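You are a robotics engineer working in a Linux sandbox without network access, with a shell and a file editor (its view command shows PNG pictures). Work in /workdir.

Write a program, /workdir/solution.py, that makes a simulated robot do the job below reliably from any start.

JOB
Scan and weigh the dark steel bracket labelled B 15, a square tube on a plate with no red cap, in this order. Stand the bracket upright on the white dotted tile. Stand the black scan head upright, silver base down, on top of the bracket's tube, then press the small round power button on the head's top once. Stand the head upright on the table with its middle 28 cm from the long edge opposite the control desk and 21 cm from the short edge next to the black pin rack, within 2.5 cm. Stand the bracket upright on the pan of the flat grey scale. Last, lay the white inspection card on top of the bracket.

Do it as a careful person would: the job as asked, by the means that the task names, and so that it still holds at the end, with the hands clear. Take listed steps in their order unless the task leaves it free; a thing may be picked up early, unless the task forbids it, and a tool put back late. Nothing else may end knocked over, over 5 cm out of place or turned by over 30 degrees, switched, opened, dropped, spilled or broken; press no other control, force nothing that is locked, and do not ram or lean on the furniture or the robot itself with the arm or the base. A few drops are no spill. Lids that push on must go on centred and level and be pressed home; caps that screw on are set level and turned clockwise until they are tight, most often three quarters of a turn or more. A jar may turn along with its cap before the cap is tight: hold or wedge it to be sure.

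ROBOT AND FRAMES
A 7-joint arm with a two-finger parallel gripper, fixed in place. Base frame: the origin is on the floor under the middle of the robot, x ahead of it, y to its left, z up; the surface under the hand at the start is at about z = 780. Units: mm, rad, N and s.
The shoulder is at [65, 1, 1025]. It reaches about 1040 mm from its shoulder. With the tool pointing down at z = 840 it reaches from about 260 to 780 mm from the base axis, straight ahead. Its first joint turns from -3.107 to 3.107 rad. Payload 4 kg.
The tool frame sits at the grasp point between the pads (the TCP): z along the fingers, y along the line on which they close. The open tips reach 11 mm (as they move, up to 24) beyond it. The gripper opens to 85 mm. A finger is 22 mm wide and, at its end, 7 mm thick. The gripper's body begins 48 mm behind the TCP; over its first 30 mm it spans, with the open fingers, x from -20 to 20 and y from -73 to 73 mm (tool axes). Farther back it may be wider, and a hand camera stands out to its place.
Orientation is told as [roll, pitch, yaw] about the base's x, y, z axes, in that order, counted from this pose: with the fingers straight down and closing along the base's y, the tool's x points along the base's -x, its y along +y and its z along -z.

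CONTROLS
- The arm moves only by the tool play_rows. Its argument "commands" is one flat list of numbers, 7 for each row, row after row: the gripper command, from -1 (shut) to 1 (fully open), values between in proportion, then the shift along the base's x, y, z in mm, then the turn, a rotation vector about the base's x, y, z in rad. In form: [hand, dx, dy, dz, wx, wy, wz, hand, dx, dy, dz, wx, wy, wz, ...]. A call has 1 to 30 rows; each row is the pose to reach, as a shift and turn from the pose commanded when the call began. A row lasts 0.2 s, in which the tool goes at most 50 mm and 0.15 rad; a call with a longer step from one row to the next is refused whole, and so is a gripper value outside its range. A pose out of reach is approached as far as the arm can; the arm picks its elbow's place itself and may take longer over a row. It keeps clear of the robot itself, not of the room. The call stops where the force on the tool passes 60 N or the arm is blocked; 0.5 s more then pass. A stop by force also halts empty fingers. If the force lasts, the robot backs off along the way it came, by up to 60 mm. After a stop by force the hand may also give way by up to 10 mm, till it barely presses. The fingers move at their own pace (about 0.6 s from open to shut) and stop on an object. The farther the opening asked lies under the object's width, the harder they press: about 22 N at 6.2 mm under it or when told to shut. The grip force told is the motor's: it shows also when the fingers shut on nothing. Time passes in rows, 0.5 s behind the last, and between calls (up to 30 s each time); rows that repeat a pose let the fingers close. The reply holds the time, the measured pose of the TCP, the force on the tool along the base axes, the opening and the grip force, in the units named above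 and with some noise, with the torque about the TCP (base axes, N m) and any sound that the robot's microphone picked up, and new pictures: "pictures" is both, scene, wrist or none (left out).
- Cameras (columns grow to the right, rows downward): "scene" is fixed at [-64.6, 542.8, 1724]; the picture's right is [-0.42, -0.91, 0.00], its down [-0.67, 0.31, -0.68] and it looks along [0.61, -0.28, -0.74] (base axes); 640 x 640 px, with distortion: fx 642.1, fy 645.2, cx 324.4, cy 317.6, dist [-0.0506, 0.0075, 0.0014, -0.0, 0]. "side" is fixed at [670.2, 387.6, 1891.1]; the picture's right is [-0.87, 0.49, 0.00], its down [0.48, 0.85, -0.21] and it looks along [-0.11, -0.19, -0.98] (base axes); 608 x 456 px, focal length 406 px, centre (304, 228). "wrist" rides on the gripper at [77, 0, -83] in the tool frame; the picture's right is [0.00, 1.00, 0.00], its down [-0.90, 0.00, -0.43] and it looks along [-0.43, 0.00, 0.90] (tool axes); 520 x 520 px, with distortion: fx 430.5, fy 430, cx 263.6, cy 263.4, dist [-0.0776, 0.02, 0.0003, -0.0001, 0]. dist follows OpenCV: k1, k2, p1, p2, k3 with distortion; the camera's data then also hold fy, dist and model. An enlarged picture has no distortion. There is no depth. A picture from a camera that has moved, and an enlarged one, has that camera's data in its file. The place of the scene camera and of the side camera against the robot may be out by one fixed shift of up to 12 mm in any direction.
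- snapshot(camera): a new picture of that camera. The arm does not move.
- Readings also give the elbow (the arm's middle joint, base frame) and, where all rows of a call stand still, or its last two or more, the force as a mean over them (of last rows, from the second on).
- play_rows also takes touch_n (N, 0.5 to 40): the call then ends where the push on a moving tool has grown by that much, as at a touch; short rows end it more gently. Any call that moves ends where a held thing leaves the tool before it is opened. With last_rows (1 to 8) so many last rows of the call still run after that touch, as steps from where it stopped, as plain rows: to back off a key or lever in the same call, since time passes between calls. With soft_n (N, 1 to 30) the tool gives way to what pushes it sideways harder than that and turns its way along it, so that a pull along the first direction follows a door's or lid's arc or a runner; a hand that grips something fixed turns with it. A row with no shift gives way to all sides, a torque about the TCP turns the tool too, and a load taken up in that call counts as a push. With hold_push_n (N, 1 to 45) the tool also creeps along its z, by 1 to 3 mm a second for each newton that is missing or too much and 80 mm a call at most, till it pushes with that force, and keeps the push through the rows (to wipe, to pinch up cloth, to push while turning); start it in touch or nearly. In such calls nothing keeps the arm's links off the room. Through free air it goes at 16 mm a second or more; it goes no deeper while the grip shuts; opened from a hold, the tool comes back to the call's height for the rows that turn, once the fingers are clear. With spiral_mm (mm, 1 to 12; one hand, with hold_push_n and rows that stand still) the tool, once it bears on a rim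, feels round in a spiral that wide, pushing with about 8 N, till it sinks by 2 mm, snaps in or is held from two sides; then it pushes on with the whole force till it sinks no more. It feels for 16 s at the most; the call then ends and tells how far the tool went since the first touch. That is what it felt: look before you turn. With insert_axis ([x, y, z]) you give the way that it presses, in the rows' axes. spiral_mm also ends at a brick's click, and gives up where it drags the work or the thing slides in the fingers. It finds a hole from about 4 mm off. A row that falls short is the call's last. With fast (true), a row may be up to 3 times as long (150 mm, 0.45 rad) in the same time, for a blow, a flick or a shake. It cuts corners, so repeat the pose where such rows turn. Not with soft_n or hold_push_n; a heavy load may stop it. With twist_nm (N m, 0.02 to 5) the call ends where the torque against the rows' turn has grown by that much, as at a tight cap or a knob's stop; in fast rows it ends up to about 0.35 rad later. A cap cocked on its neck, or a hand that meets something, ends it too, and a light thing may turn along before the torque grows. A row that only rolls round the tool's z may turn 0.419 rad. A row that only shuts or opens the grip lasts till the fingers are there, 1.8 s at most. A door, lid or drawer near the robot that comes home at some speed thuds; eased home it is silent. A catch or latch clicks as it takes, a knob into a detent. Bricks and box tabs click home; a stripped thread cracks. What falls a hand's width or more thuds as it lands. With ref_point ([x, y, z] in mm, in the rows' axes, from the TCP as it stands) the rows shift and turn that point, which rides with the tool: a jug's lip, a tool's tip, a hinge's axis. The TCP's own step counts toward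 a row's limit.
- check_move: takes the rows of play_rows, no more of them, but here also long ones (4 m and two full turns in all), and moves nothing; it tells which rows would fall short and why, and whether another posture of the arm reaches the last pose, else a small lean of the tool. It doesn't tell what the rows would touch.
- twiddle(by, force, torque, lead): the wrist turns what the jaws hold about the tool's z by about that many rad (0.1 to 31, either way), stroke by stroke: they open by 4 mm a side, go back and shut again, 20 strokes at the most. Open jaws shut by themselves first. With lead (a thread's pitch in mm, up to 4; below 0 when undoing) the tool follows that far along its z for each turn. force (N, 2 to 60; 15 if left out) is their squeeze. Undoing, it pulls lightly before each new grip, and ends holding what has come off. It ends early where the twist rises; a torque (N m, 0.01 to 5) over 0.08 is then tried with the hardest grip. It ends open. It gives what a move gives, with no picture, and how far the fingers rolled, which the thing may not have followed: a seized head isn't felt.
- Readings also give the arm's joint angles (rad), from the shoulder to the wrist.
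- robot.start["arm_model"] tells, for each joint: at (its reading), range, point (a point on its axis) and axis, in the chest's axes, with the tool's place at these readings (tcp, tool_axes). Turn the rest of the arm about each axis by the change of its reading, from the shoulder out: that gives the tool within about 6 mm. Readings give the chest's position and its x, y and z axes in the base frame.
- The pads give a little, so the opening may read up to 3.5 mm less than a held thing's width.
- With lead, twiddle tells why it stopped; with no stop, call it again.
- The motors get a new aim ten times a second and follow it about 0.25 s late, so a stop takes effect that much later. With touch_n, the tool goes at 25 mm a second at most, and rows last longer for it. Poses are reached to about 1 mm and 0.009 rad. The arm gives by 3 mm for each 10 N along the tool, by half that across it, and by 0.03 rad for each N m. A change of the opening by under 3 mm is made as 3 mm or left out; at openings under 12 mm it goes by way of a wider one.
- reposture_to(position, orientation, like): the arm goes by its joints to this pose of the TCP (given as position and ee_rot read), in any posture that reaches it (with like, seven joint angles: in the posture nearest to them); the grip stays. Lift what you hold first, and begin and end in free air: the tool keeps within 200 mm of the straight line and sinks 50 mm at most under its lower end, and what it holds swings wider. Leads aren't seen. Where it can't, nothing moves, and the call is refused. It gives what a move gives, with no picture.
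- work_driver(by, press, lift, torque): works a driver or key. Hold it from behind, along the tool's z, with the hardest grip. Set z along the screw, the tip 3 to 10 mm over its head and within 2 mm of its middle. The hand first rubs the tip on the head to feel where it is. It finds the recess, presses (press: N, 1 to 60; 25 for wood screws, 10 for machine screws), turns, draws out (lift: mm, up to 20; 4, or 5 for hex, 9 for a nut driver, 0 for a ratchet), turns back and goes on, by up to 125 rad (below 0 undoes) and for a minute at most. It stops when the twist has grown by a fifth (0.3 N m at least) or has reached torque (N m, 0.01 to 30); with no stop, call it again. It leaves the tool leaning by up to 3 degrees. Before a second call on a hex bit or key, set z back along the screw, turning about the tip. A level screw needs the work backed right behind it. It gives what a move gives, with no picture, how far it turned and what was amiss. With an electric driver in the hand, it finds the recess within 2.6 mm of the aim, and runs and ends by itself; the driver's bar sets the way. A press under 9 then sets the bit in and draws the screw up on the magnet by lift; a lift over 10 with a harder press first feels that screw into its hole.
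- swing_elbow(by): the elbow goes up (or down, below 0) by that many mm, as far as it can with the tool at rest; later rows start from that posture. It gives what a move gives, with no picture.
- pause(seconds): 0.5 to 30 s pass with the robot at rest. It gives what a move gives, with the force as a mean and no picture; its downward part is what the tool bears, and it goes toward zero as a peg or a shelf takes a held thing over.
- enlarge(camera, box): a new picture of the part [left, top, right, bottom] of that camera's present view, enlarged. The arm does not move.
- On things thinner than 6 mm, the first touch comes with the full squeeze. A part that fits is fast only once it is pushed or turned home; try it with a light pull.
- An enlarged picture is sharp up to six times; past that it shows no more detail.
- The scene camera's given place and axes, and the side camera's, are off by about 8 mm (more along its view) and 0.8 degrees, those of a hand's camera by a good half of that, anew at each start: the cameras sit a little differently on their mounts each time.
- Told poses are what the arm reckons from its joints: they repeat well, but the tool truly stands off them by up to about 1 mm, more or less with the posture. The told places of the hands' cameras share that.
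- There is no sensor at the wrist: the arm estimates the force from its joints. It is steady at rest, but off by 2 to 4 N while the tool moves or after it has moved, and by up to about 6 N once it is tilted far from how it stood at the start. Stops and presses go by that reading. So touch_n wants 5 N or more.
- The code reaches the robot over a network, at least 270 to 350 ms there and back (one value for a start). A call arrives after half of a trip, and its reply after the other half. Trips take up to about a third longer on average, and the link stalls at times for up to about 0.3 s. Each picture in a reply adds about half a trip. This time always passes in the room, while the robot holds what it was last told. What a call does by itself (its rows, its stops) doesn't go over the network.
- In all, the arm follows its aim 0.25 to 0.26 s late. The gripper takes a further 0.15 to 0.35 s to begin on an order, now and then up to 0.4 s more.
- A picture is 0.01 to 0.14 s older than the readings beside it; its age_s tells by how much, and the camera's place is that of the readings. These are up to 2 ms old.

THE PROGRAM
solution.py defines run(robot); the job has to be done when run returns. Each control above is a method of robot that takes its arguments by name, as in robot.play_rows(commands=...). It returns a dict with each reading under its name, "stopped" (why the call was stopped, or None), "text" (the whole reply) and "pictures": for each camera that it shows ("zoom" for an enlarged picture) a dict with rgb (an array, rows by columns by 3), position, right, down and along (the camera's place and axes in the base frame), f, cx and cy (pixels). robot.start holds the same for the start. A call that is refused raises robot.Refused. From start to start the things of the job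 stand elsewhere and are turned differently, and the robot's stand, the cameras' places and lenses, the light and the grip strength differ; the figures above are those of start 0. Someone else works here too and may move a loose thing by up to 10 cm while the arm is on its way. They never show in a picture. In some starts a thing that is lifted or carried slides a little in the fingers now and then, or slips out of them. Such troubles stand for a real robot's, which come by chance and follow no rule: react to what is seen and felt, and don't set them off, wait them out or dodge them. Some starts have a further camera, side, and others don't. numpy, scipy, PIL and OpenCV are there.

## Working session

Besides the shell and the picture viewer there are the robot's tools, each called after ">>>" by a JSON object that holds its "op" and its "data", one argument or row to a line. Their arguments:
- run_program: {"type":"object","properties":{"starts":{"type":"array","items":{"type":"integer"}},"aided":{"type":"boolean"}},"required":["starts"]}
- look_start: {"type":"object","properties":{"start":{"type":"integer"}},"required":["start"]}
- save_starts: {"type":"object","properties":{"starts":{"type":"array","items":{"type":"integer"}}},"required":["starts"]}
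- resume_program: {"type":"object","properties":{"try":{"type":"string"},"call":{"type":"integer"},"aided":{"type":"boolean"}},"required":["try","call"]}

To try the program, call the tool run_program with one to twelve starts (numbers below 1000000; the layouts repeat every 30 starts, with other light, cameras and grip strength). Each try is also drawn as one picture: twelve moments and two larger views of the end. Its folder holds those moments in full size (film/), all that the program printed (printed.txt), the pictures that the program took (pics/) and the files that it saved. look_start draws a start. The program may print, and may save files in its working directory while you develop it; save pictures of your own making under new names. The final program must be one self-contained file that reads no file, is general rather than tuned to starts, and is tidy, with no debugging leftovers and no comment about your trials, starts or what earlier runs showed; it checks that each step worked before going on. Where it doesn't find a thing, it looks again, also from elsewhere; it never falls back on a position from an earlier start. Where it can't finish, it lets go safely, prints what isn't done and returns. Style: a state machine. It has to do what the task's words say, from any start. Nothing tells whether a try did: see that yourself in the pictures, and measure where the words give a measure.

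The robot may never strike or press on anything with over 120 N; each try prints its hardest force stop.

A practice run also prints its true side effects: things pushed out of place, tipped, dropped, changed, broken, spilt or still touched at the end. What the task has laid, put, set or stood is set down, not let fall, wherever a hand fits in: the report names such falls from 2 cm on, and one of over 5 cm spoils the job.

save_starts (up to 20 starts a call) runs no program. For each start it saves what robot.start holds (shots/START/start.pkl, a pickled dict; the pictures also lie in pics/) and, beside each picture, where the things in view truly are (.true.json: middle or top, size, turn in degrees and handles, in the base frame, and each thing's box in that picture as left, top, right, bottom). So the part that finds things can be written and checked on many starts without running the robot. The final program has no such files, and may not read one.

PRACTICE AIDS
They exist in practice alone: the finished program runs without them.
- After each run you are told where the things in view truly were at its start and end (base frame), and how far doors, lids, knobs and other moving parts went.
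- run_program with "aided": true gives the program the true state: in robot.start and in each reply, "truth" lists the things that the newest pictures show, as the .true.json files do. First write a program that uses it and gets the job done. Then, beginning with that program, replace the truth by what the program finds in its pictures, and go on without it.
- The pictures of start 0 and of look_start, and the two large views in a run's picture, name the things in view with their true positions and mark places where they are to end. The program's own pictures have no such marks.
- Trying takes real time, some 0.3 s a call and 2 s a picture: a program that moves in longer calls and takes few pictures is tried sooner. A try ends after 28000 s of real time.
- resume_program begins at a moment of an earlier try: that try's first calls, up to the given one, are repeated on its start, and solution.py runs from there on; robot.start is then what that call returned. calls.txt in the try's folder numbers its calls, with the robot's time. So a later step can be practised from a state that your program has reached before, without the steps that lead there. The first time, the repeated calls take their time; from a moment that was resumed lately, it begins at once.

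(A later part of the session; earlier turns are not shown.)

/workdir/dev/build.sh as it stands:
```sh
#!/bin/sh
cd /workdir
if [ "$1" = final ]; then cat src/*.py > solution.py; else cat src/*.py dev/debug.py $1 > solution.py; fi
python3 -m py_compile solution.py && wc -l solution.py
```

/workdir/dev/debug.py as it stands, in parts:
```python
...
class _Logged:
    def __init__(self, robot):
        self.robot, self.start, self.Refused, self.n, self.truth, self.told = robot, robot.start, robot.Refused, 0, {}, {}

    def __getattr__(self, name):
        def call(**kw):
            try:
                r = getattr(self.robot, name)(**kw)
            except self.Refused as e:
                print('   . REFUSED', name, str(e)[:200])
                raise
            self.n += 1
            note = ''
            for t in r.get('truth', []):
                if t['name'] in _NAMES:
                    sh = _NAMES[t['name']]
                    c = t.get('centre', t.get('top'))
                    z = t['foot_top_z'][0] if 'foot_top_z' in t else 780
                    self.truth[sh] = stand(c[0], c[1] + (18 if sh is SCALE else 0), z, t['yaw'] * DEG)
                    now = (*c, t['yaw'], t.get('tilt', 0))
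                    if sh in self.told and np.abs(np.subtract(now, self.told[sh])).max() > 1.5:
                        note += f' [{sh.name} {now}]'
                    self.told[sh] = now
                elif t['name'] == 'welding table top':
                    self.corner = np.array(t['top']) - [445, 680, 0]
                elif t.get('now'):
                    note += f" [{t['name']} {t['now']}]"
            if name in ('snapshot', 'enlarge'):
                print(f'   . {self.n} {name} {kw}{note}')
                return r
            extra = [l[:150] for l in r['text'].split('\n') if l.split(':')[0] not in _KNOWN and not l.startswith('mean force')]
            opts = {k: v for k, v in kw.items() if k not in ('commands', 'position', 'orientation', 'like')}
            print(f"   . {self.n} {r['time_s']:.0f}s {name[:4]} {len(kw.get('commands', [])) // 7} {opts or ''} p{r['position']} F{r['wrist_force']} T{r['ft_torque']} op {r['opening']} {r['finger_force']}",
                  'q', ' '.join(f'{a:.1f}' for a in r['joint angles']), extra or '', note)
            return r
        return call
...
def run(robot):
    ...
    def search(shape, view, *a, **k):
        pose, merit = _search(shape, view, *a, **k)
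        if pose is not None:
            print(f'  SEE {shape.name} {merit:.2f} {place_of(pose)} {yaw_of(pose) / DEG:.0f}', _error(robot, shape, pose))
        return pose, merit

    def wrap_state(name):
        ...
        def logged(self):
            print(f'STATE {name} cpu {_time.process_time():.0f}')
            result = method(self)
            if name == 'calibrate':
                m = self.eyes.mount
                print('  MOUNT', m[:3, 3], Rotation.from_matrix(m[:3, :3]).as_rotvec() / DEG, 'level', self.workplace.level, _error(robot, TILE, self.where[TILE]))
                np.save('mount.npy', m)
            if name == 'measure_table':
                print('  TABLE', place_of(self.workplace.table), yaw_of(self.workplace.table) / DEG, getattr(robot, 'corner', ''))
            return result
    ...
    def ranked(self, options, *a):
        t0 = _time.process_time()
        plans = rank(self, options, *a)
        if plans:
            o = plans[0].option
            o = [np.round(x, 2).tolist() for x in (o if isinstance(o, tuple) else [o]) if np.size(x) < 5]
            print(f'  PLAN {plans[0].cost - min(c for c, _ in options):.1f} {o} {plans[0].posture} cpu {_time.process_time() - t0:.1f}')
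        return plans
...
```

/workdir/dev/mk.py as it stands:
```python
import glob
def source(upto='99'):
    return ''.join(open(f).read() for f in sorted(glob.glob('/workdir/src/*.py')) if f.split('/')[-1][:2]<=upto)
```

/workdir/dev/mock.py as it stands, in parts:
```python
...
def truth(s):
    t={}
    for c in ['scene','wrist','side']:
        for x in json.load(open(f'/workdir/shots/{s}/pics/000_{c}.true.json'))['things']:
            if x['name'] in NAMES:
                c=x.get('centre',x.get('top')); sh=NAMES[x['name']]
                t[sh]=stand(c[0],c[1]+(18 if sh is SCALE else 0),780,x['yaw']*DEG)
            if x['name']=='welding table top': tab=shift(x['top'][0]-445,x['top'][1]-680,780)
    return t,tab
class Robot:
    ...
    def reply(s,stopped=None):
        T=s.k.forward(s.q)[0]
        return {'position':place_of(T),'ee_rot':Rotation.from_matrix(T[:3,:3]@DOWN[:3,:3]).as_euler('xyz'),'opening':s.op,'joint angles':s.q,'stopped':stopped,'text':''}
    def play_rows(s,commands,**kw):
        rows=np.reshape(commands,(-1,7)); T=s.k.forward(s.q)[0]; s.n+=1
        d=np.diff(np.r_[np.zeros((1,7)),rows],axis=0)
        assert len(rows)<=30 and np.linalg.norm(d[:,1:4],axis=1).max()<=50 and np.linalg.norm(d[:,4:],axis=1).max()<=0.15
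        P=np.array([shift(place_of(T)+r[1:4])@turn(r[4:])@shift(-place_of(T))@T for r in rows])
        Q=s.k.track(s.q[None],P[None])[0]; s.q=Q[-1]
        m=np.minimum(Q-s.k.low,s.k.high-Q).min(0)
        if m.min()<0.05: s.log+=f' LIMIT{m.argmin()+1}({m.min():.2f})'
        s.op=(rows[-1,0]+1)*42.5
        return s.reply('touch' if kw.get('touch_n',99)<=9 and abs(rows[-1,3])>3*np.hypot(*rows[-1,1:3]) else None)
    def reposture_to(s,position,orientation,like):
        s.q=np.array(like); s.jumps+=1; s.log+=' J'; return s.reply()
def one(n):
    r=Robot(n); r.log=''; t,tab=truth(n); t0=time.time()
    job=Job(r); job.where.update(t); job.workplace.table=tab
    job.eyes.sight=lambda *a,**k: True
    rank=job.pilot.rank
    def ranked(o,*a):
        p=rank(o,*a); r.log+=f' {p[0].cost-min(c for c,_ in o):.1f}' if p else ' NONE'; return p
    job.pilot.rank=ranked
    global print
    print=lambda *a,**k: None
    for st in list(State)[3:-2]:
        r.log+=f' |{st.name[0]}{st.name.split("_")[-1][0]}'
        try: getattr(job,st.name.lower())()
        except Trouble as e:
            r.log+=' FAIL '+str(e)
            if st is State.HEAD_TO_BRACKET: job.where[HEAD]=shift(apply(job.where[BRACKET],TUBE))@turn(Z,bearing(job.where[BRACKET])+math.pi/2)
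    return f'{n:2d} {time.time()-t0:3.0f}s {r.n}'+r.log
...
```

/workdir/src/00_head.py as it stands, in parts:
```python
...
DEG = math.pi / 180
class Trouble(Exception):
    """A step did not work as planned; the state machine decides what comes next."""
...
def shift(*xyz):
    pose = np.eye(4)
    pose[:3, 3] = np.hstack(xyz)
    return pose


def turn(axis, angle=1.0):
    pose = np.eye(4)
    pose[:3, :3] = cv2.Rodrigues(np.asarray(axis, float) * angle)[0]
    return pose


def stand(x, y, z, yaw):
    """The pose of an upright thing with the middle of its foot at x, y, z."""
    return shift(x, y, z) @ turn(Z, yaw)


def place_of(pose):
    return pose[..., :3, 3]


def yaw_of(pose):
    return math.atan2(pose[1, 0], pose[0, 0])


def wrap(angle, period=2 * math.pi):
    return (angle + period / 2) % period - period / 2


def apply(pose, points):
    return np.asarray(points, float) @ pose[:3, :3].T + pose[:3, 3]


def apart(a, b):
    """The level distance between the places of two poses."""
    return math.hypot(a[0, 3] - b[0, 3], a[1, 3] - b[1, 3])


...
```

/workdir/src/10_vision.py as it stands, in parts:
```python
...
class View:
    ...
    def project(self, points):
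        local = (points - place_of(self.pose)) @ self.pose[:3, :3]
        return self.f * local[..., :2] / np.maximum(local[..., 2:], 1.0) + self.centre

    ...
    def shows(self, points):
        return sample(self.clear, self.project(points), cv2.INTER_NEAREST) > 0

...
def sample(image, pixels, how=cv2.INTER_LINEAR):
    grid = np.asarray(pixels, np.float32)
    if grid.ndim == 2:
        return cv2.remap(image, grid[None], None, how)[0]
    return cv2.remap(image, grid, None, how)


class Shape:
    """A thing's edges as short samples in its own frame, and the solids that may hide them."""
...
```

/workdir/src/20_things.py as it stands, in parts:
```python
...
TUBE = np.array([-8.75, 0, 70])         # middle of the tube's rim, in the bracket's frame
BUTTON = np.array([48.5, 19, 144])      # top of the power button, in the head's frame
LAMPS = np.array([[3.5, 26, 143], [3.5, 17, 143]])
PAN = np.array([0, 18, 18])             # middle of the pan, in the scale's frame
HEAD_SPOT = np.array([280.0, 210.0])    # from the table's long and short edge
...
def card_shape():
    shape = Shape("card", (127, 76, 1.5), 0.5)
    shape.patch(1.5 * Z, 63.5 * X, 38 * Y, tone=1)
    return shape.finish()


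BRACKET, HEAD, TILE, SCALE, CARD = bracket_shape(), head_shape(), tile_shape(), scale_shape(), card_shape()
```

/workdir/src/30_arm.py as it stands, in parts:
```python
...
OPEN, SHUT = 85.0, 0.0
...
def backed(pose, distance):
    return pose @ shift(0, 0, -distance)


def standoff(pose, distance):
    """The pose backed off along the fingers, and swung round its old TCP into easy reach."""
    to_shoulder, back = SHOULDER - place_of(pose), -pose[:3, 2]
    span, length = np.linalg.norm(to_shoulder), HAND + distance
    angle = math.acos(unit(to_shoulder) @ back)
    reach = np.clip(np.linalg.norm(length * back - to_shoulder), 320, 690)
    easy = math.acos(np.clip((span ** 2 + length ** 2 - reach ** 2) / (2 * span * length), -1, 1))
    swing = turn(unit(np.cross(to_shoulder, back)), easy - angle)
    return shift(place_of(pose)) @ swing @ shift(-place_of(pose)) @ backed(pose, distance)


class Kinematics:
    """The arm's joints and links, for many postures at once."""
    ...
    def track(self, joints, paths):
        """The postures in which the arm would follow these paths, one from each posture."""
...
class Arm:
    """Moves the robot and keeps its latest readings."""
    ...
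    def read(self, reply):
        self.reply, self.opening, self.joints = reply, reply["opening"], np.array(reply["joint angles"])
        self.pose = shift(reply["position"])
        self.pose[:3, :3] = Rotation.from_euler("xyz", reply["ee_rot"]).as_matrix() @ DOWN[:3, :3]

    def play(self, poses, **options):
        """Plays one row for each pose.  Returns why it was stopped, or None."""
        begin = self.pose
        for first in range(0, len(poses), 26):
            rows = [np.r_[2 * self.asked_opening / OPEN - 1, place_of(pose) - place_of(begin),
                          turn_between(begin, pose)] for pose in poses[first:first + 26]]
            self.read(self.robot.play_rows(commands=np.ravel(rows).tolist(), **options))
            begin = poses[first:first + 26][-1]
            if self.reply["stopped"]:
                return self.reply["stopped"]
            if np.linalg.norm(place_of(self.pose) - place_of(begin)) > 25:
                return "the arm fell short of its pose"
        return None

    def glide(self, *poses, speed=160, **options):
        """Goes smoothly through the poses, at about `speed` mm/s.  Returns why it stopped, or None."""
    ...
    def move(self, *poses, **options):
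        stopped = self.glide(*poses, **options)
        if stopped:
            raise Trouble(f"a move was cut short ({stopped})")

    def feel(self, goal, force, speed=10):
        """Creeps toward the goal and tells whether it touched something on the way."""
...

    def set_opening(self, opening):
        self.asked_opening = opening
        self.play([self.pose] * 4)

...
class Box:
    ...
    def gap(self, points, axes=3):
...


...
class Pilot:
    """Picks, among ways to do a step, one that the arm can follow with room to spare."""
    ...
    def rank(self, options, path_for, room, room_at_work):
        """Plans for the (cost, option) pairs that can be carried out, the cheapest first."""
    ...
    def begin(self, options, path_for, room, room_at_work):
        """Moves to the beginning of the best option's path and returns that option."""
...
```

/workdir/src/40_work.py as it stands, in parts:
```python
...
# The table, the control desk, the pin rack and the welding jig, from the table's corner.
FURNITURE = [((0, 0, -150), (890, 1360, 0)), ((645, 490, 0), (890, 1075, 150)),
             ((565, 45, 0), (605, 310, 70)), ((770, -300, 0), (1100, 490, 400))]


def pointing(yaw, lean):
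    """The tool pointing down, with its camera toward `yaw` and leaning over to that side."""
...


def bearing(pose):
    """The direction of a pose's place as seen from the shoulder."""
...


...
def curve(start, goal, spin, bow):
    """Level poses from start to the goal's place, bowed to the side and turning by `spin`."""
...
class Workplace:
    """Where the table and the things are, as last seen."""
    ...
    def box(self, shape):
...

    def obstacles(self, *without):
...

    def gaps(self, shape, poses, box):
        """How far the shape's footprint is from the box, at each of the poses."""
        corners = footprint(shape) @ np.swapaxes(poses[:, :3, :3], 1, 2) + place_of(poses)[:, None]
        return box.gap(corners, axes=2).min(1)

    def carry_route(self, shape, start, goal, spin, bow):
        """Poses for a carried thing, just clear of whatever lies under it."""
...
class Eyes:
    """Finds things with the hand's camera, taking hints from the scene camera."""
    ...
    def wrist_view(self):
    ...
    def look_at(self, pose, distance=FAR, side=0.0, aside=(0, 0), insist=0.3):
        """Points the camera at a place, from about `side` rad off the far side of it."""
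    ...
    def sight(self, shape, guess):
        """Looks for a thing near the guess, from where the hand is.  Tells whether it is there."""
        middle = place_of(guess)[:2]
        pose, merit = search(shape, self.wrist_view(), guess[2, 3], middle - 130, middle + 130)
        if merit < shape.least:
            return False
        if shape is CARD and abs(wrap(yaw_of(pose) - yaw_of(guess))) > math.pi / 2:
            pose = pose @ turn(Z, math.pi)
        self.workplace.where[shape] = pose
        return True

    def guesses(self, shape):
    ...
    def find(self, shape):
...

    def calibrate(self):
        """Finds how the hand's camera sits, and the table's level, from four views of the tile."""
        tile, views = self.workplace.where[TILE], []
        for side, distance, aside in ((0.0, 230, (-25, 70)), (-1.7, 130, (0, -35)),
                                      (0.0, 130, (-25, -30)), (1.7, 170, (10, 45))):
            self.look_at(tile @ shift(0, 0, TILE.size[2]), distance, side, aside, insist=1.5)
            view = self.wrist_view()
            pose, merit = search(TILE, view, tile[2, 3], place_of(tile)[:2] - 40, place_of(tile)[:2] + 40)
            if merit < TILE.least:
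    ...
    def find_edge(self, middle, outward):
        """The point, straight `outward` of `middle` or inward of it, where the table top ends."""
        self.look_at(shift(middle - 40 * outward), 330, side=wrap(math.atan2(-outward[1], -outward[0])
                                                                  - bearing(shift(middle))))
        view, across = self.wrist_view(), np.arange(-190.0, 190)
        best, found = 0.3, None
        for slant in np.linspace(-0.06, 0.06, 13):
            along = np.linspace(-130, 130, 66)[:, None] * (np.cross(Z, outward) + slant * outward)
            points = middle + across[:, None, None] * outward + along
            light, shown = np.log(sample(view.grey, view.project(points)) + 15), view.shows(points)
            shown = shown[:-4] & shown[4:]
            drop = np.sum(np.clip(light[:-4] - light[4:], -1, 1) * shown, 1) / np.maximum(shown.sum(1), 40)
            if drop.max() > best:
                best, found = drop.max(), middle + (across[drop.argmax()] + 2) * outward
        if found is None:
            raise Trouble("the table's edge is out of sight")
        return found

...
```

View /workdir/v/m.png

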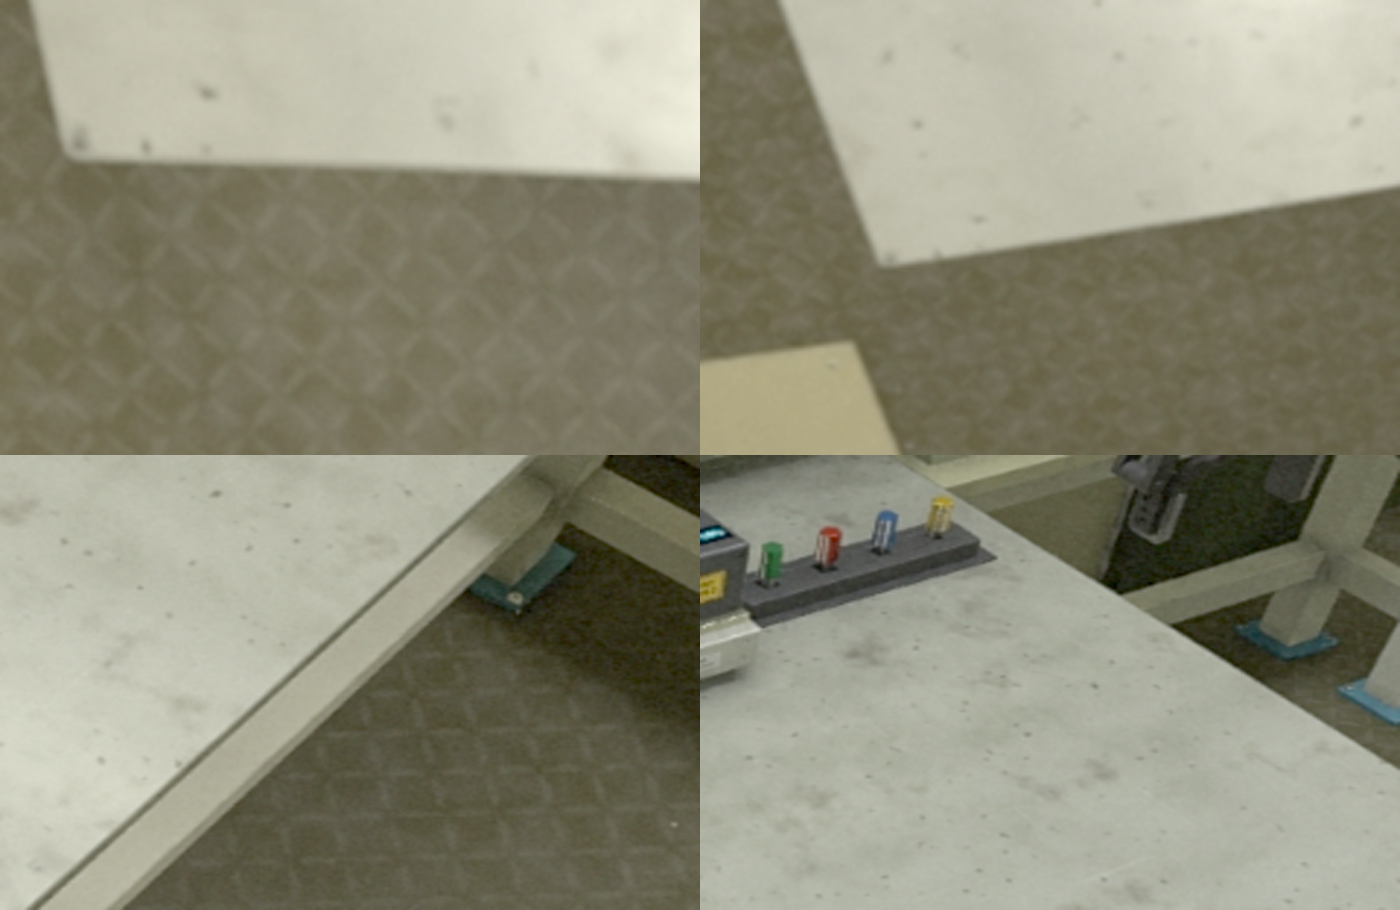

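```bash
cd /workdir; df -h . | tail -1; python3 - <<'E'
import re
p='src/40_work.py'; s=open(p).read()
s=s.replace('''FURNITURE = [((0, 0, -150), (890, 1360, 0)), ((645, 490, 0), (890, 1075, 150)),
             ((565, 45, 0), (605, 310, 70)), ((770, -300, 0), (1100, 490, 400))]
''','''FURNITURE = [((0, 0, -150), (890, 1340, 0)), ((645, 480, 0), (890, 1065, 150)),
             ((565, 35, 0), (605, 300, 70)), ((770, -300, 0), (1100, 480, 400))]
SUPPORTS = {BRACKET: (TILE, SCALE), HEAD: (BRACKET, TILE, SCALE), CARD: (BRACKET, TILE, SCALE)}
''')
s=s.replace('''    def gaps(self, shape, poses, box):''','''    def levels_near(self, shape, pose, within):
        """The levels, highest first, that the shape may rest on within that distance of a pose."""
        boxes = [self.box(other) for other in SUPPORTS.get(shape, ()) if other in self.where]
        tops = [box.top for box in boxes if box.gap(place_of(pose), axes=2) <= within]
        return sorted(tops, reverse=True) + [self.level]

    def gaps(self, shape, poses, box):''')
s=s.replace('''        middle = place_of(guess)[:2]
        pose, merit = search(shape, self.wrist_view(), guess[2, 3], middle - 130, middle + 130)
        if merit < shape.least:
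            return False
        if shape is CARD and abs(wrap(yaw_of(pose) - yaw_of(guess))) > math.pi / 2:
            pose = pose @ turn(Z, math.pi)
        self.workplace.where[shape] = pose
        return True
''','''        view, middle = self.wrist_view(), place_of(guess)[:2]
        for level in sorted(self.workplace.levels_near(shape, guess, 60), key=lambda z: abs(z - guess[2, 3])):
            pose, merit = search(shape, view, level, middle - 130, middle + 130)
            if merit >= shape.least and level == self.workplace.levels_near(shape, pose, 0)[0]:
                if shape is CARD and abs(wrap(yaw_of(pose) - yaw_of(guess))) > math.pi / 2:
                    pose = pose @ turn(Z, math.pi)
                self.workplace.where[shape] = pose
                return True
        return False
''')
s=s.replace('''        self.look_at(shift(middle - 40 * outward), 330, side=wrap(math.atan2(-outward[1], -outward[0])
                                                                  - bearing(shift(middle))))
''','''        inside = shift(middle - 40 * outward)
        self.look_at(inside, 330, side=wrap(math.atan2(-outward[1], -outward[0]) - bearing(inside)))
''')
s=s.replace('''            light, shown = np.log(sample(view.grey, view.project(points)) + 15), view.shows(points)
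            shown = shown[:-4] & shown[4:]
            drop = np.sum(np.clip(light[:-4] - light[4:], -1, 1) * shown, 1) / np.maximum(shown.sum(1), 40)
''','''            light, shown = sample(view.grey, view.project(points)), view.shows(points)
            shown = shown[:-4] & shown[4:]
            drop = np.sum((light[:-4] - light[4:]) * shown, 1) / np.maximum(shown.sum(1), 40)
''').replace("best, found = 0.3, None","best, found = 25, None")
open(p,'w').write(s)

p='src/30_arm.py'; s=open(p).read()
s=s.replace("place_of(begin)) > 25:","place_of(begin)) > 15:")
open(p,'w').write(s)

p='src/20_things.py'; s=open(p).read()
s=s.replace("LAMPS = np.array([[3.5, 26, 143], [3.5, 17, 143]])","LAMPS = np.array([3.5, 21.5, 143])      # between the head's two lamps\nSEAT = np.array([5.5, 2, 0])            # goes over the tube's middle: a press then can't tip the head")
s=s.replace('shape = Shape("card", (127, 76, 1.5), 0.5)','shape = Shape("card", (127, 76, 1.5), 0.56)')
open(p,'w').write(s)
E
cat > src/50_job.py <<'E'


# --------------------------------------------------------------------------------- the job

TIP = 23.0                              # from the TCP to the fingertips, when nearly shut
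SPINS = np.radians(np.arange(-150, 151, 30))
BOWS = (0, -70, 70, -150, 150, -250, 250)
CARD_INSET = 16.0                       # the card's middle stays this far within the table's edge

# pose: the tool in the thing's frame.  skew: how far off square the fingers come in, for reach.
Grip = collections.namedtuple("Grip", "cost pose width skew")


def differs(a, b):
    return apart(a, b) > 10 or abs(wrap(yaw_of(a) - yaw_of(b))) > 6 * DEG


def raised(pose, height):
    return shift(0, 0, height) @ pose


def skewed(pose, angle):
    return pose @ shift(0, 0, -5) @ turn(X, angle) @ shift(0, 0, 5)


def fingertips(yaw, lean):
    """The tool with the lowest edge of its fingertips at the origin."""
    return pointing(yaw, lean) @ shift(-11 * np.sign(lean), 0, -TIP)


BRACKET_GRIPS = [Grip(abs(lean) / 40, shift(TUBE - 22 * Z) @ pointing(quarter * math.pi / 2, lean * DEG),
                      59.5 if quarter % 2 else 55.5, 0.0)
                 for quarter in range(4) for lean in (0, -15, 15, -30, 30, -42, 42)]
# The head is taken over its middle from the button's end, which keeps clear of its lever.
HEAD_GRIPS = [Grip((lean - 35) / 20 + abs(skew) / 2, shift(0, 0, 122 + abs(skew) / 3) @ pointing(0, lean * DEG),
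                   74.0, skew * DEG)
              for lean in (35, 45) for skew in (0, -3, 3, -6, 6, -9, 9, -12, 12, -15, 15)]


class State(enum.Enum):
    SURVEY = "find the things"
    CALIBRATE = "calibrate the hand's camera"
    MEASURE_TABLE = "measure the table's edges"
    BRACKET_TO_TILE = "stand the bracket on the tile"
    HEAD_TO_BRACKET = "stand the scan head on the bracket"
    PRESS_BUTTON = "press the power button"
    HEAD_TO_TABLE = "stand the scan head on its spot on the table"
    BRACKET_TO_SCALE = "stand the bracket on the scale"
    CARD_TO_EDGE = "slide the card over the table's edge"
    CARD_TO_BRACKET = "lay the card on the bracket"
    FINAL_CHECK = "check the result"
    DONE = "done"


class Job:
    """The state machine.  Each state's method does its step, checks it and names the next state."""

    TRIES = 6

    def __init__(self, robot):
        self.arm, self.workplace = Arm(robot), Workplace()
        self.pilot = Pilot(self.arm, Kinematics(robot.start))
        self.eyes = Eyes(self.arm, self.pilot, self.workplace)
        self.where = self.workplace.where
        self.lamps_before, self.clicked, self.press_force = None, False, 9

    def run(self, state=State.SURVEY):
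        visits = collections.Counter()
        while state is not State.DONE:
            visits[state] += 1
            if visits[state] > self.TRIES:
                steps = list(State)[list(State).index(state):-2]
                print("Not done:", "; ".join(step.value for step in steps))
                return
            try:
                state = getattr(self, state.name.lower())()
            except (Trouble, self.arm.robot.Refused) as trouble:
                print(f"Could not {state.value}: {trouble}.")
                self.back_off()
        print("The job is done.")

    # States

    def survey(self):
        for shape in (HEAD, BRACKET, SCALE, CARD, TILE):
            if shape not in self.where:
                self.eyes.find(shape)
        return State.CALIBRATE

    def calibrate(self):
        self.eyes.calibrate()
        return State.MEASURE_TABLE

    def measure_table(self):
        self.eyes.measure_table()
        return State.BRACKET_TO_TILE

    def bracket_to_tile(self):
        self.eyes.find(TILE)
        self.transfer(BRACKET, BRACKET_GRIPS, apply(self.where[TILE], TILE.size[2] * Z), within=12)
        return State.HEAD_TO_BRACKET

    def head_to_bracket(self):
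        self.transfer(HEAD, HEAD_GRIPS, apply(self.where[BRACKET], TUBE), within=9, seat=SEAT)
        return State.PRESS_BUTTON

    def press_button(self):
        def path_for(option):
            press = self.where[HEAD] @ shift(BUTTON) @ fingertips(*option)
            return [standoff(press, Eyes.FAR - 40), standoff(press, Eyes.NEAR), raised(press, 10), press]

        options = [(abs(yaw) / 60, (yaw * DEG, 15 * DEG)) for yaw in (0, -25, 25, 50)]
        far, near, ready, press = path_for(self.approach(HEAD, lambda: options, path_for))
        if self.lamps_before is None:
            self.lamps_before = self.eyes.lamps_lit()
        elif self.clicked or self.eyes.lamps_lit() != self.lamps_before:
            return State.HEAD_TO_TABLE
        self.arm.set_opening(SHUT)
        self.arm.move(ready, speed=80)
        self.arm.feel(raised(press, -7), self.press_force, speed=4)
        self.clicked = "click" in self.arm.reply["text"]
        self.press_force = min(self.press_force + 3, 15)
        self.arm.move(ready, near, speed=80)
        self.arm.set_opening(OPEN)
        switched = self.eyes.lamps_lit() != self.lamps_before
        self.arm.move(far)
        if not (switched or self.clicked):
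            raise Trouble("the button did not click and the lamps are as before")
        return State.HEAD_TO_TABLE

    def head_to_table(self):
        self.transfer(HEAD, HEAD_GRIPS, apply(self.workplace.table, [*HEAD_SPOT, 0]), within=7)
        return State.BRACKET_TO_SCALE

    def bracket_to_scale(self):
        self.eyes.find(SCALE)
        self.transfer(BRACKET, BRACKET_GRIPS, apply(self.where[SCALE], PAN), within=12)
        return State.CARD_TO_EDGE

    def card_to_edge(self):
        self.eyes.find(CARD)
        goal = self.card_goal()
        for _ in range(9):
            offset = np.linalg.inv(self.workplace.table) @ self.where[CARD]
            if (abs(offset[0, 3] - CARD_INSET) < 4 and apart(self.where[CARD], goal) < 40
                    and abs(wrap(yaw_of(self.where[CARD]) - yaw_of(goal), math.pi)) < 12 * DEG):
                return State.CARD_TO_BRACKET
            self.slide_card(goal)
        raise Trouble("the card does not follow the fingers")

    def card_to_bracket(self):
        def path_for(option):
            return self.card_path(self.where[CARD], *option)

        option = self.approach(CARD, lambda: self.card_options(self.where[CARD]), path_for)
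        self.arm.set_opening(30)
        _, _, ready, pinch, *route, lay, clear, away = path_for(option)
        self.arm.move(ready, speed=80)
        if self.arm.feel(pinch, 8, speed=20):
            raise Trouble("the fingers met something")
        self.arm.set_opening(SHUT)
        self.arm.move(route[0], speed=50)
        self.arm.move(*route[1:], speed=110)
        self.arm.move(lay, speed=30)
        self.arm.set_opening(22)
        self.arm.move(clear, speed=50)
        self.arm.move(away)
        self.arm.set_opening(OPEN)
        self.where[CARD] = shift(apply(self.where[BRACKET], TUBE))
        self.eyes.find(CARD)
        return State.FINAL_CHECK

    def final_check(self):
        return State.DONE

    # Moves that several states share

    def back_off(self):
        with contextlib.suppress(Trouble, self.arm.robot.Refused):
            self.arm.set_opening(OPEN)
            self.arm.move(backed(self.arm.pose, 60), standoff(self.arm.pose, 200), speed=80)

    def approach(self, shape, options, path_for):
        """Goes to the second pose of the best option's path, looking at the thing on the way."""
        for _ in range(4):
            expected = self.where[shape]
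            option = self.pilot.begin(options(), path_for, self.workplace.obstacles(),
                                      self.workplace.obstacles(shape))
            if not self.eyes.sight(shape, expected):
                self.eyes.find(shape)
            elif not differs(expected, self.where[shape]):
                far, near = path_for(option)[:2]
                self.arm.move(near)
                if self.eyes.sight(shape, expected) and not differs(expected, self.where[shape]):
                    return option
                self.arm.move(far)
        raise Trouble(f"the {shape.name} is not where it was seen")

    def transfer(self, shape, grips, spot, within, seat=np.zeros(3)):
        """Stands a thing with its `seat` on the spot, and checks that it is within that distance."""
        def goal_for(spin):
            return stand(*spot, yaw_of(self.where[shape]) + spin) @ shift(-seat)

        def route_for(spin, bow):
            return self.workplace.carry_route(shape, self.where[shape], goal_for(spin), spin, bow)

        def options():
            ways = [(spin, bow, route_for(spin, bow)[:, 2, 3].mean()) for spin in SPINS for bow in BOWS]
            return [(grip.cost + abs(spin) / 3 + abs(bow) / 200 + height / 15, (grip, spin, bow))
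                    for grip in grips for spin, bow, height in ways]

        def path_for(option):
            grip, spin, bow = option
            take, put = skewed(self.where[shape] @ grip.pose, grip.skew), goal_for(spin) @ grip.pose
            route = [skewed(pose @ grip.pose, grip.skew * max(1 - index / 8, 0))
                     for index, pose in enumerate(route_for(spin, bow))]
            return [standoff(take, Eyes.FAR), standoff(take, Eyes.NEAR), standoff(take, 50, 722), take,
                    *route, put, backed(put, 55), standoff(put, Eyes.FAR - 40)]

        option = self.approach(shape, options, path_for)
        grip = option[0]
        _, _, ready, take, *route, put, clear, away = path_for(option)
        self.arm.move(ready, speed=100)
        if self.arm.feel(take, 10, speed=20):
            raise Trouble("the fingers met something")
        self.arm.set_opening(SHUT)
        try:
            self.check_hold(shape, grip.width + 74 * abs(grip.skew) / 4, 4 + 20 * abs(grip.skew))
            self.arm.move(route[0], speed=40)
            self.arm.move(*route[1:], speed=110)
            self.check_hold(shape, grip.width)
            if not self.arm.feel(raised(put, -8), 8):
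                raise Trouble("there is nothing to set it on")
        except Trouble:
            if abs(self.arm.opening - grip.width) < 4:
                self.put_back(route, take)
            raise
        finally:
            self.where[shape] = self.upright(shape, self.arm.pose @ np.linalg.inv(grip.pose))
        self.arm.set_opening(OPEN)
        self.arm.move(clear, speed=60)
        self.arm.move(away)
        if not self.eyes.sight(shape, self.where[shape]):
            self.eyes.find(shape)
        if np.linalg.norm(apply(self.where[shape], seat) - spot) > within:
            raise Trouble(f"the {shape.name} stands off its place")

    def upright(self, shape, pose):
        return stand(pose[0, 3], pose[1, 3], self.workplace.levels_near(shape, pose, 0)[0], yaw_of(pose))

    def check_hold(self, shape, width, within=4):
        if abs(self.arm.opening - width) > within:
            raise Trouble(f"the {shape.name} is not between the fingers")

    def put_back(self, route, take):
        """Takes the held thing back along its route and sets it down where it came from."""
        reached = int(np.argmin([apart(pose, self.arm.pose) for pose in route]))
        self.arm.glide(*route[reached::-1], speed=80)
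        self.arm.feel(raised(self.arm.pose, take[2, 3] - self.arm.pose[2, 3] - 8), 8)

    # The card

    def card_path(self, card, heading, side, spin, bow):
        """Pinches the card's overhang from `heading`, and lays it on the tube turned by `spin`."""
        start = stand(*place_of(card), yaw_of(self.workplace.table) + heading)
        grip = shift(-44 - TIP, 0, 2) @ turn(Y, math.pi / 2) @ turn(Z, side * math.pi / 2)
        goal = shift(apply(self.where[BRACKET], TUBE))
        route = self.workplace.carry_route(CARD, start @ shift(44, 0, 0), goal, spin, bow)
        route[:, 2, 3] = np.maximum(route[:, 2, 3], self.workplace.level + 105)
        dip = turn(Y, 5 * DEG)
        lay = stand(*place_of(goal) + 3 * Z, yaw_of(route[-1])) @ dip @ grip
        return [start @ turn(Y, 55 * DEG) @ backed(grip, 200), start @ turn(Y, 35 * DEG) @ backed(grip, 90),
                start @ backed(grip, 45), start @ grip, *route @ dip @ grip, lay,
                shift(-60 * route[-1][:3, 0]) @ lay, shift(-60 * route[-1][:3, 0] + 180 * Z) @ lay]

    def card_options(self, card, headings=range(-45, 46, 15), spins=SPINS[2:-2], bows=BOWS[:5]):
        axis = wrap(yaw_of(card) - yaw_of(self.workplace.table), math.pi)
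        return [(abs(heading * DEG - axis) + abs(spin) / 4 + abs(bow) / 200, (heading * DEG, side, spin, bow))
                for heading in headings if abs(heading * DEG - axis) < 33 * DEG
                for side in (-1, 1) for spin in spins for bow in bows]

    def slide_routes(self, goal):
        """(cost, bow, poses) for sliding the card to the goal, with its inner end toward +x."""
        spin = wrap(yaw_of(goal) - yaw_of(self.where[CARD]), math.pi)
        start = stand(*place_of(self.where[CARD]), yaw_of(goal) - spin)
        routes = []
        for bow in BOWS[:5] if apart(start, goal) > 100 else [0]:
            poses = curve(start, goal, spin, bow)
            gaps = [self.workplace.gaps(CARD, poses, box) for box in self.workplace.obstacles(CARD)
                    if box.top > self.workplace.level + 5]
            crowding = np.maximum(1 - np.min(gaps, 0) / 25, 0)
            routes.append((abs(bow) / 150 + abs(spin) / 3 + np.sum(crowding ** 2), bow, poses))
        return sorted(routes, key=lambda route: route[0])

    def card_goal(self):
        """A pose at the table's edge that the card can be slid to, and taken from."""
        table = self.workplace.table
        along = apply(np.linalg.inv(table), place_of(self.where[CARD]))[1]
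        options = []
        for aside, heading in itertools.product(range(-160, 401, 80), (-45, -15, 15, 30, 45)):
            goal = table @ stand(CARD_INSET, along + aside, 0, 0.55 * heading * DEG)
            cost = abs(aside) / 200 + self.slide_routes(goal)[0][0]
            options += [(cost + more, (goal, *option))
                        for more, option in self.card_options(goal, [heading], SPINS[3:-3:2], [0])]
        room = self.workplace.obstacles(CARD)
        plans = self.pilot.rank(options, lambda option: self.card_path(*option), room, room)
        if not plans:
            raise Trouble("the arm can't take the card anywhere along the edge")
        return plans[0].option[0]

    def slide_card(self, goal):
        """One stroke of the fingertips, which slides the card toward the goal."""
        def path_for(option):
            poses = self.slide_routes(goal)[0][2]
            length = np.linalg.norm(np.diff(place_of(poses), axis=0), axis=1).sum()
            poses = poses[np.linspace(0, 21 if length < 190 else 21 * 140 / length, 8).astype(int)]
            stroke = poses @ shift(24, 0, CARD.size[2]) @ fingertips(*option)
            return [standoff(stroke[0], Eyes.FAR - 40), standoff(stroke[0], Eyes.NEAR), raised(stroke[0], 10),
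                    *stroke, raised(stroke[-1], 20), standoff(stroke[-1], Eyes.FAR - 40)]

        options = [(abs(lean) / 15, (yaw * DEG, lean * DEG)) for yaw in range(0, 360, 30)
                   for lean in (0, -10, 10, -20, 20, -30, 30, -40, 40, -50)]
        option = self.approach(CARD, lambda: options, path_for)
        self.arm.set_opening(34)
        _, _, ready, *stroke, clear, away = path_for(option)
        self.arm.move(ready, speed=100)
        if not self.arm.feel(raised(stroke[0], -8), 6):
            raise Trouble("the fingers did not reach the card")
        self.arm.play([self.arm.pose] * 3, hold_push_n=12)
        sunk = self.arm.pose[2, 3] - stroke[0][2, 3]
        self.arm.glide(*[raised(pose, sunk) for pose in stroke[1:]], speed=45, hold_push_n=12)
        self.where[CARD] = stroke[-1] @ np.linalg.inv(shift(24, 0, CARD.size[2]) @ fingertips(*option))
        self.arm.glide(raised(self.arm.pose, 20), speed=50)
        self.arm.set_opening(OPEN)
        self.arm.move(away)
        if not self.eyes.sight(CARD, self.where[CARD]):
            self.eyes.find(CARD)


def run(robot):
    Job(robot).run()
E
python3 - <<'E'
p='/workdir/src/30_arm.py'; s=open(p).read()
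s=s.replace("def standoff(pose, distance):","def standoff(pose, distance, most=690):").replace("320, 690)","320, most)")
open(p,'w').write(s)
p='/workdir/src/40_work.py'; s=open(p).read()
s=s.replace('''    def calibrate(self):''','''    def lamps_lit(self):
        """Whether the scan head's lamps shine, seen from where the hand is."""
        view, head = self.wrist_view(), self.workplace.where[HEAD]
        patch = np.stack(np.meshgrid(np.arange(-6, 7), np.arange(-9, 10), 0), -1).reshape(-1, 3)
        light = sample(view.grey, view.project(apply(head, LAMPS + patch)))
        print("lamps", np.percentile(light, [50, 92]), view.shows(apply(head, [LAMPS])))
        return np.percentile(light, 92) > 170

    def calibrate(self):''')
open(p,'w').write(s)
p='/workdir/dev/debug.py'; s=open(p).read()
s=s.replace("elif t.get('now'):","elif t.get('now') and t['name'] not in ('near clamp arm', 'air supply valve'):")
s=s.replace("""            if name in ('snapshot', 'enlarge'):
                print(f'   . {self.n} {name} {kw}{note}')
""","""            if name in ('snapshot', 'enlarge'):
                print(f'   . {self.n} {name} {kw}{note}')
                for cam, pic in r['pictures'].items():
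                    self.shots.append((cam, list(pic['position']), pic['age_s'] if 'age_s' in pic else 0, self.state, self.last,
                                       {t['name']: t for t in r.get('truth', []) if t['name'] in _NAMES}))
                with open('shots.pkl', 'wb') as f:
                    __import__('pickle').dump(self.shots, f)
""")
s=s.replace("            extra = [l[:150]","            self.last = {k: r[k] for k in ('position', 'ee_rot', 'opening')}\n            extra = [l[:70]")
s=s.replace("self.n, self.truth, self.told = robot, robot.start, robot.Refused, 0, {}, {}","self.n, self.truth, self.told = robot, robot.start, robot.Refused, 0, {}, {}\n        self.shots, self.state, self.last = [], '', {k: robot.start[k] for k in ('position', 'ee_rot', 'opening')}")
s=s.replace("            result = method(self)","            robot.state = name\n            result = method(self)")
s=s.replace("o = [np.round(x, 2).tolist() for x in (o if isinstance(o, tuple) else [o]) if np.size(x) < 5]",
 "o = [(round(x.cost, 1), x.width, round(x.skew / DEG)) if isinstance(x, Grip) else np.round(place_of(x) if np.ndim(x) == 2 else x, 2).tolist() for x in (o if isinstance(o, tuple) else [o])]")
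s=s.replace("[445, 680, 0]","[445, 670, 0]")
open(p,'w').write(s)
p='/workdir/dev/mock.py'; s=open(p).read()
s=s.replace("x['top'][1]-680","x['top'][1]-670")
s=s.replace("    job.eyes.sight=lambda *a,**k: True\n","    job.eyes.sight=lambda *a,**k: True\n    job.check_hold=lambda *a,**k: None\n    job.eyes.lamps_lit=lambda it=iter([1,0]): next(it)\n")
s=s.replace("if p else ' NONE'; return p","if p else ' NONE'\n        if p and isinstance(p[0].option,tuple) and isinstance(p[0].option[0],Grip) and p[0].option[0].skew: r.log+=f'(skew {p[0].option[0].skew/DEG:.0f})'\n        return p")
s=s.replace("return s.reply('touch' if kw","t=s.reply('touch' if kw").replace("    def reposture_to","        if t['stopped']: s.q=s.k.track(s.q[None],raised(P[-1],8)[None,None])[0,0]; t=s.reply('touch')\n        return t\n    def reposture_to")
open(p,'w').write(s)
E
export OMP_NUM_THREADS=1 OPENBLAS_NUM_THREADS=1; time python3 dev/mock.py 0 30
```

```text
/dev/vda        252G  1.9G   80G   3% /
 0   9s 101 |BT 1.4 J 0.4 |HB 1.6 J |PB 0.5 |HT 0.2 |BS 0.0 0.4 |CE 0.0 1.6 1.3 0.7 0.7 |CB 1.0 0.0
 1  15s 111 |BT 0.2 0.3 |HB 8.7(skew 15) J |PB 0.8 |HT 0.2 |BS 0.0 0.0 |CE 0.0 3.9 1.3 0.8 0.7 0.9 |CB 2.8 J 0.0
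 2  14s 102 |BT 0.3 0.9 |HB 5.3 J |PB 0.5 |HT 0.3 |BS 0.0 0.0 |CE 0.0 4.3 0.0 0.0 0.0 |CB 3.3 J 0.0
 3  11s 99 |BT 1.0 1.0 J |HB 1.6(skew 3) |PB 0.4 |HT 0.3 |BS 0.0 0.4 |CE 0.0 2.4 0.0 0.0 0.0 |CB 2.5 J 0.0
 4  14s 91 |BT 0.5 0.7 |HB 5.3 J |PB 0.8 |HT 0.3 |BS 0.0 0.0 |CE 0.0 3.9 1.3 1.3 |CB 3.4 J 0.0
 5  11s 112 |BT 0.1 1.6 |HB 2.1 J |PB 1.8 |HT 2.4 |BS 0.1 0.5 |CE 0.5 3.1 0.0 0.0 0.0 0.7 |CB 1.2 0.0
 6   8s 101 |BT 0.0 0.0 |HB 2.0 J |PB 1.0 |HT 0.9 |BS 0.0 0.0 |CE 0.0 1.5 1.3 0.7 0.8 |CB 0.7 0.0
 7   9s 100 |BT 0.3 0.0 |HB 1.5 J |PB 0.8 |HT 0.5 |BS 0.0 0.0 |CE 0.0 2.4 0.7 0.0 0.0 |CB 3.1 J 0.0
 8  10s 94 |BT 0.0 0.0 |HB 1.2 J |PB 0.0 |HT 0.4 |BS 0.0 0.4 |CE 0.0 3.4 0.0 0.0 |CB 1.6 0.0
 9   8s 96 |BT 0.2 0.0 |HB 1.5 J |PB 0.7 |HT 0.3 |BS 0.0 0.4 |CE 0.0 1.6 1.3 0.7 |CB 1.1 0.0
10  10s 100 |BT 0.0 0.5 |HB 2.1 J |PB 2.1 |HT 2.8 J |BS 0.1 0.4 |CE 0.0 2.1 0.0 0.2 0.7 |CB 0.8 0.0
11  11s 93 |BT 0.0 0.4 |HB 2.3 J |PB 0.8 |HT 0.8 |BS 0.0 0.7 |CE 0.0 2.1 1.3 0.7 |CB 2.6 0.0
12  11s 92 |BT 0.2 0.0 |HB 1.0 J |PB 0.5 |HT 0.2 |BS 0.0 0.8 |CE 0.0 2.6 2.0 1.3 |CB 2.3 J 0.0
13   9s 102 |BT 0.0 0.0 |HB 1.3 J |PB 0.4 |HT 0.0 |BS 0.0 0.4 |CE 0.2 2.3 0.0 0.0 0.0 |CB 2.5 J 0.0
14   8s 93 |BT 0.0 0.4 |HB 1.0 |PB 0.4 |HT 0.3 |BS 0.0 0.0 |CE 0.0 3.0 0.0 0.7 |CB 2.3 J 0.0
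15   9s 104 |BT 0.0 0.0 |HB 0.6 |PB 0.4 |HT 0.4 |BS 0.0 0.0 |CE 0.0 2.6 2.0 1.3 0.7 |CB 2.3 J 0.0
16  10s 93 |BT 0.5 0.2 |HB 1.2 J |PB 1.6 |HT 1.5 |BS 0.1 0.3 |CE 0.0 3.9 0.7 0.0 |CB 3.2 J 0.0
17   8s 101 |BT 0.0 0.2 |HB 1.5 J |PB 0.0 |HT 0.1 |BS 0.2 0.0 |CE 0.0 4.9 0.0 0.7 0.8 |CB 3.7 J 0.7
18  12s 103 |BT 1.4 0.0 |HB 1.1 J |PB 0.4 |HT 0.2 |BS 0.0 0.4 |CE 0.0 3.4 2.0 1.3 1.3 |CB 2.4 J 0.0
19  10s 105 |BT 0.4 0.4 |HB 1.4 |PB 1.0 |HT 2.2 J |BS 0.0 0.4 |CE 0.0 1.6 1.3 1.3 1.3 |CB 0.5 0.0
20  10s 93 |BT 0.0 0.0 |HB 3.1(skew 6) |PB 0.5 |HT 0.8 |BS 0.0 0.0 |CE 0.0 2.5 1.3 1.3 |CB 2.1 J 0.0
21  12s 99 |BT 0.7 1.0 |HB 4.6 J |PB 0.5 |HT 1.1 |BS 0.0 0.0 |CE 0.0 3.5 0.0 0.0 0.7 |CB 3.2 J 0.0
22   9s 92 |BT 0.2 0.0 |HB 1.4 J |PB 0.5 |HT 0.4 |BS 0.0 0.4 |CE 0.0 1.7 0.7 0.7 |CB 1.4 0.0
23  12s 102 |BT 0.0 0.2 |HB 1.0 J |PB 0.2 |HT 0.4 |BS 0.0 0.4 |CE 0.0 2.4 2.0 1.3 0.0 |CB 3.1 0.0
24  10s 110 |BT 0.0 0.0 |HB 1.7 J |PB 0.8 |HT 0.9 |BS 0.0 0.1 |CE 0.4 3.9 0.7 0.0 0.0 0.0 |CB 3.9 J 0.0
25  10s 104 |BT 0.2 0.2 |HB 1.7 J |PB 0.1 |HT 0.1 |BS 0.0 0.4 |CE 0.0 1.6 2.0 1.3 1.3 |CB 0.6 0.0
26  14s 93 |BT 0.0 0.0 |HB 0.3 |PB 0.0 |HT 0.2 |BS 0.0 0.8 |CE 0.0 3.8 0.0 0.0 |CB 3.4 J 0.0
27  12s 94 |BT 0.2 0.0 |HB 6.0(skew 12) |PB 1.8 |HT 1.6 |BS 0.0 0.0 |CE 0.0 2.3 1.3 0.7 |CB 1.7 0.0
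28  13s 104 |BT 0.0 0.0 |HB 2.5(skew 3) J |PB 0.3 |HT 0.1 |BS 0.0 0.8 |CE 0.1 1.3 2.0 1.3 0.7 |CB 1.6 0.0
29  10s 92 |BT 0.4 0.9 |HB 2.6 J |PB 0.6 |HT 0.4 |BS 0.4 0.0 |CE 0.0 3.1 0.0 0.7 |CB 3.0 0.5
real	2m42.118s
user	5m16.064s
sys	0m2.238s
```

```bash
cd /workdir; dev/build.sh; cat > dev/log.py <<'E'
"""python3 dev/log.py RUN [state-substring] : short log.  Without a state only the notable lines."""
import sys,glob,re
for run in sys.argv[1].split(','):
    f=glob.glob(f'/workdir/runs/{int(run):03d}_*/printed.txt')[0]; print('==',f.split('/')[-2]); st=''
    for l in open(f):
        l=l.rstrip()
        if l.startswith('STATE'): st=l.split()[1]
        if len(sys.argv)>2:
            if re.search(sys.argv[2],st) and not re.fullmatch(r"   \. \d+ snapshot \{'camera': '\w+'\}",l):
                l=re.sub(r' T\[[^]]*\]','',l); l=re.sub(r'stopped in row \d+: the force on the tool changed[^"]*','touch',l)
                l=re.sub(r' q( -?\d\.\d){7}','',l) if len(sys.argv)<4 else l
                print(l[:220].replace('   . ',' ').replace('  ',' '))
        else:
            m=re.match(r'  SEE (.*?) (\d\.\d\d) .*?(err \[(.*?)\] (\S+))?$',l)
            if m:
                e=[float(x) for x in m[4].split()] if m[4] else [0]
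                bad=max(map(abs,e))>(25 if st=='survey' or st=='calibrate' else 4) or float(m[2])<0.5
                if bad: print(st,l[:120])
            elif l.startswith('   .'):
                if re.search(r'REFUSED|left the tool|heard|fell|out of reach|passed|blocked',l) and not (st=='card_to_edge' and 'left the tool' in l) and not (st=='press_button' and 'click' in l):
                    print(st,re.sub(r' T\[[^]]*\]| q( -?\d\.\d){7}','',l)[:230])
            elif not l.startswith(('STATE','  PLAN')): print(l[:200])
E
```

```text
1274 solution.py
```

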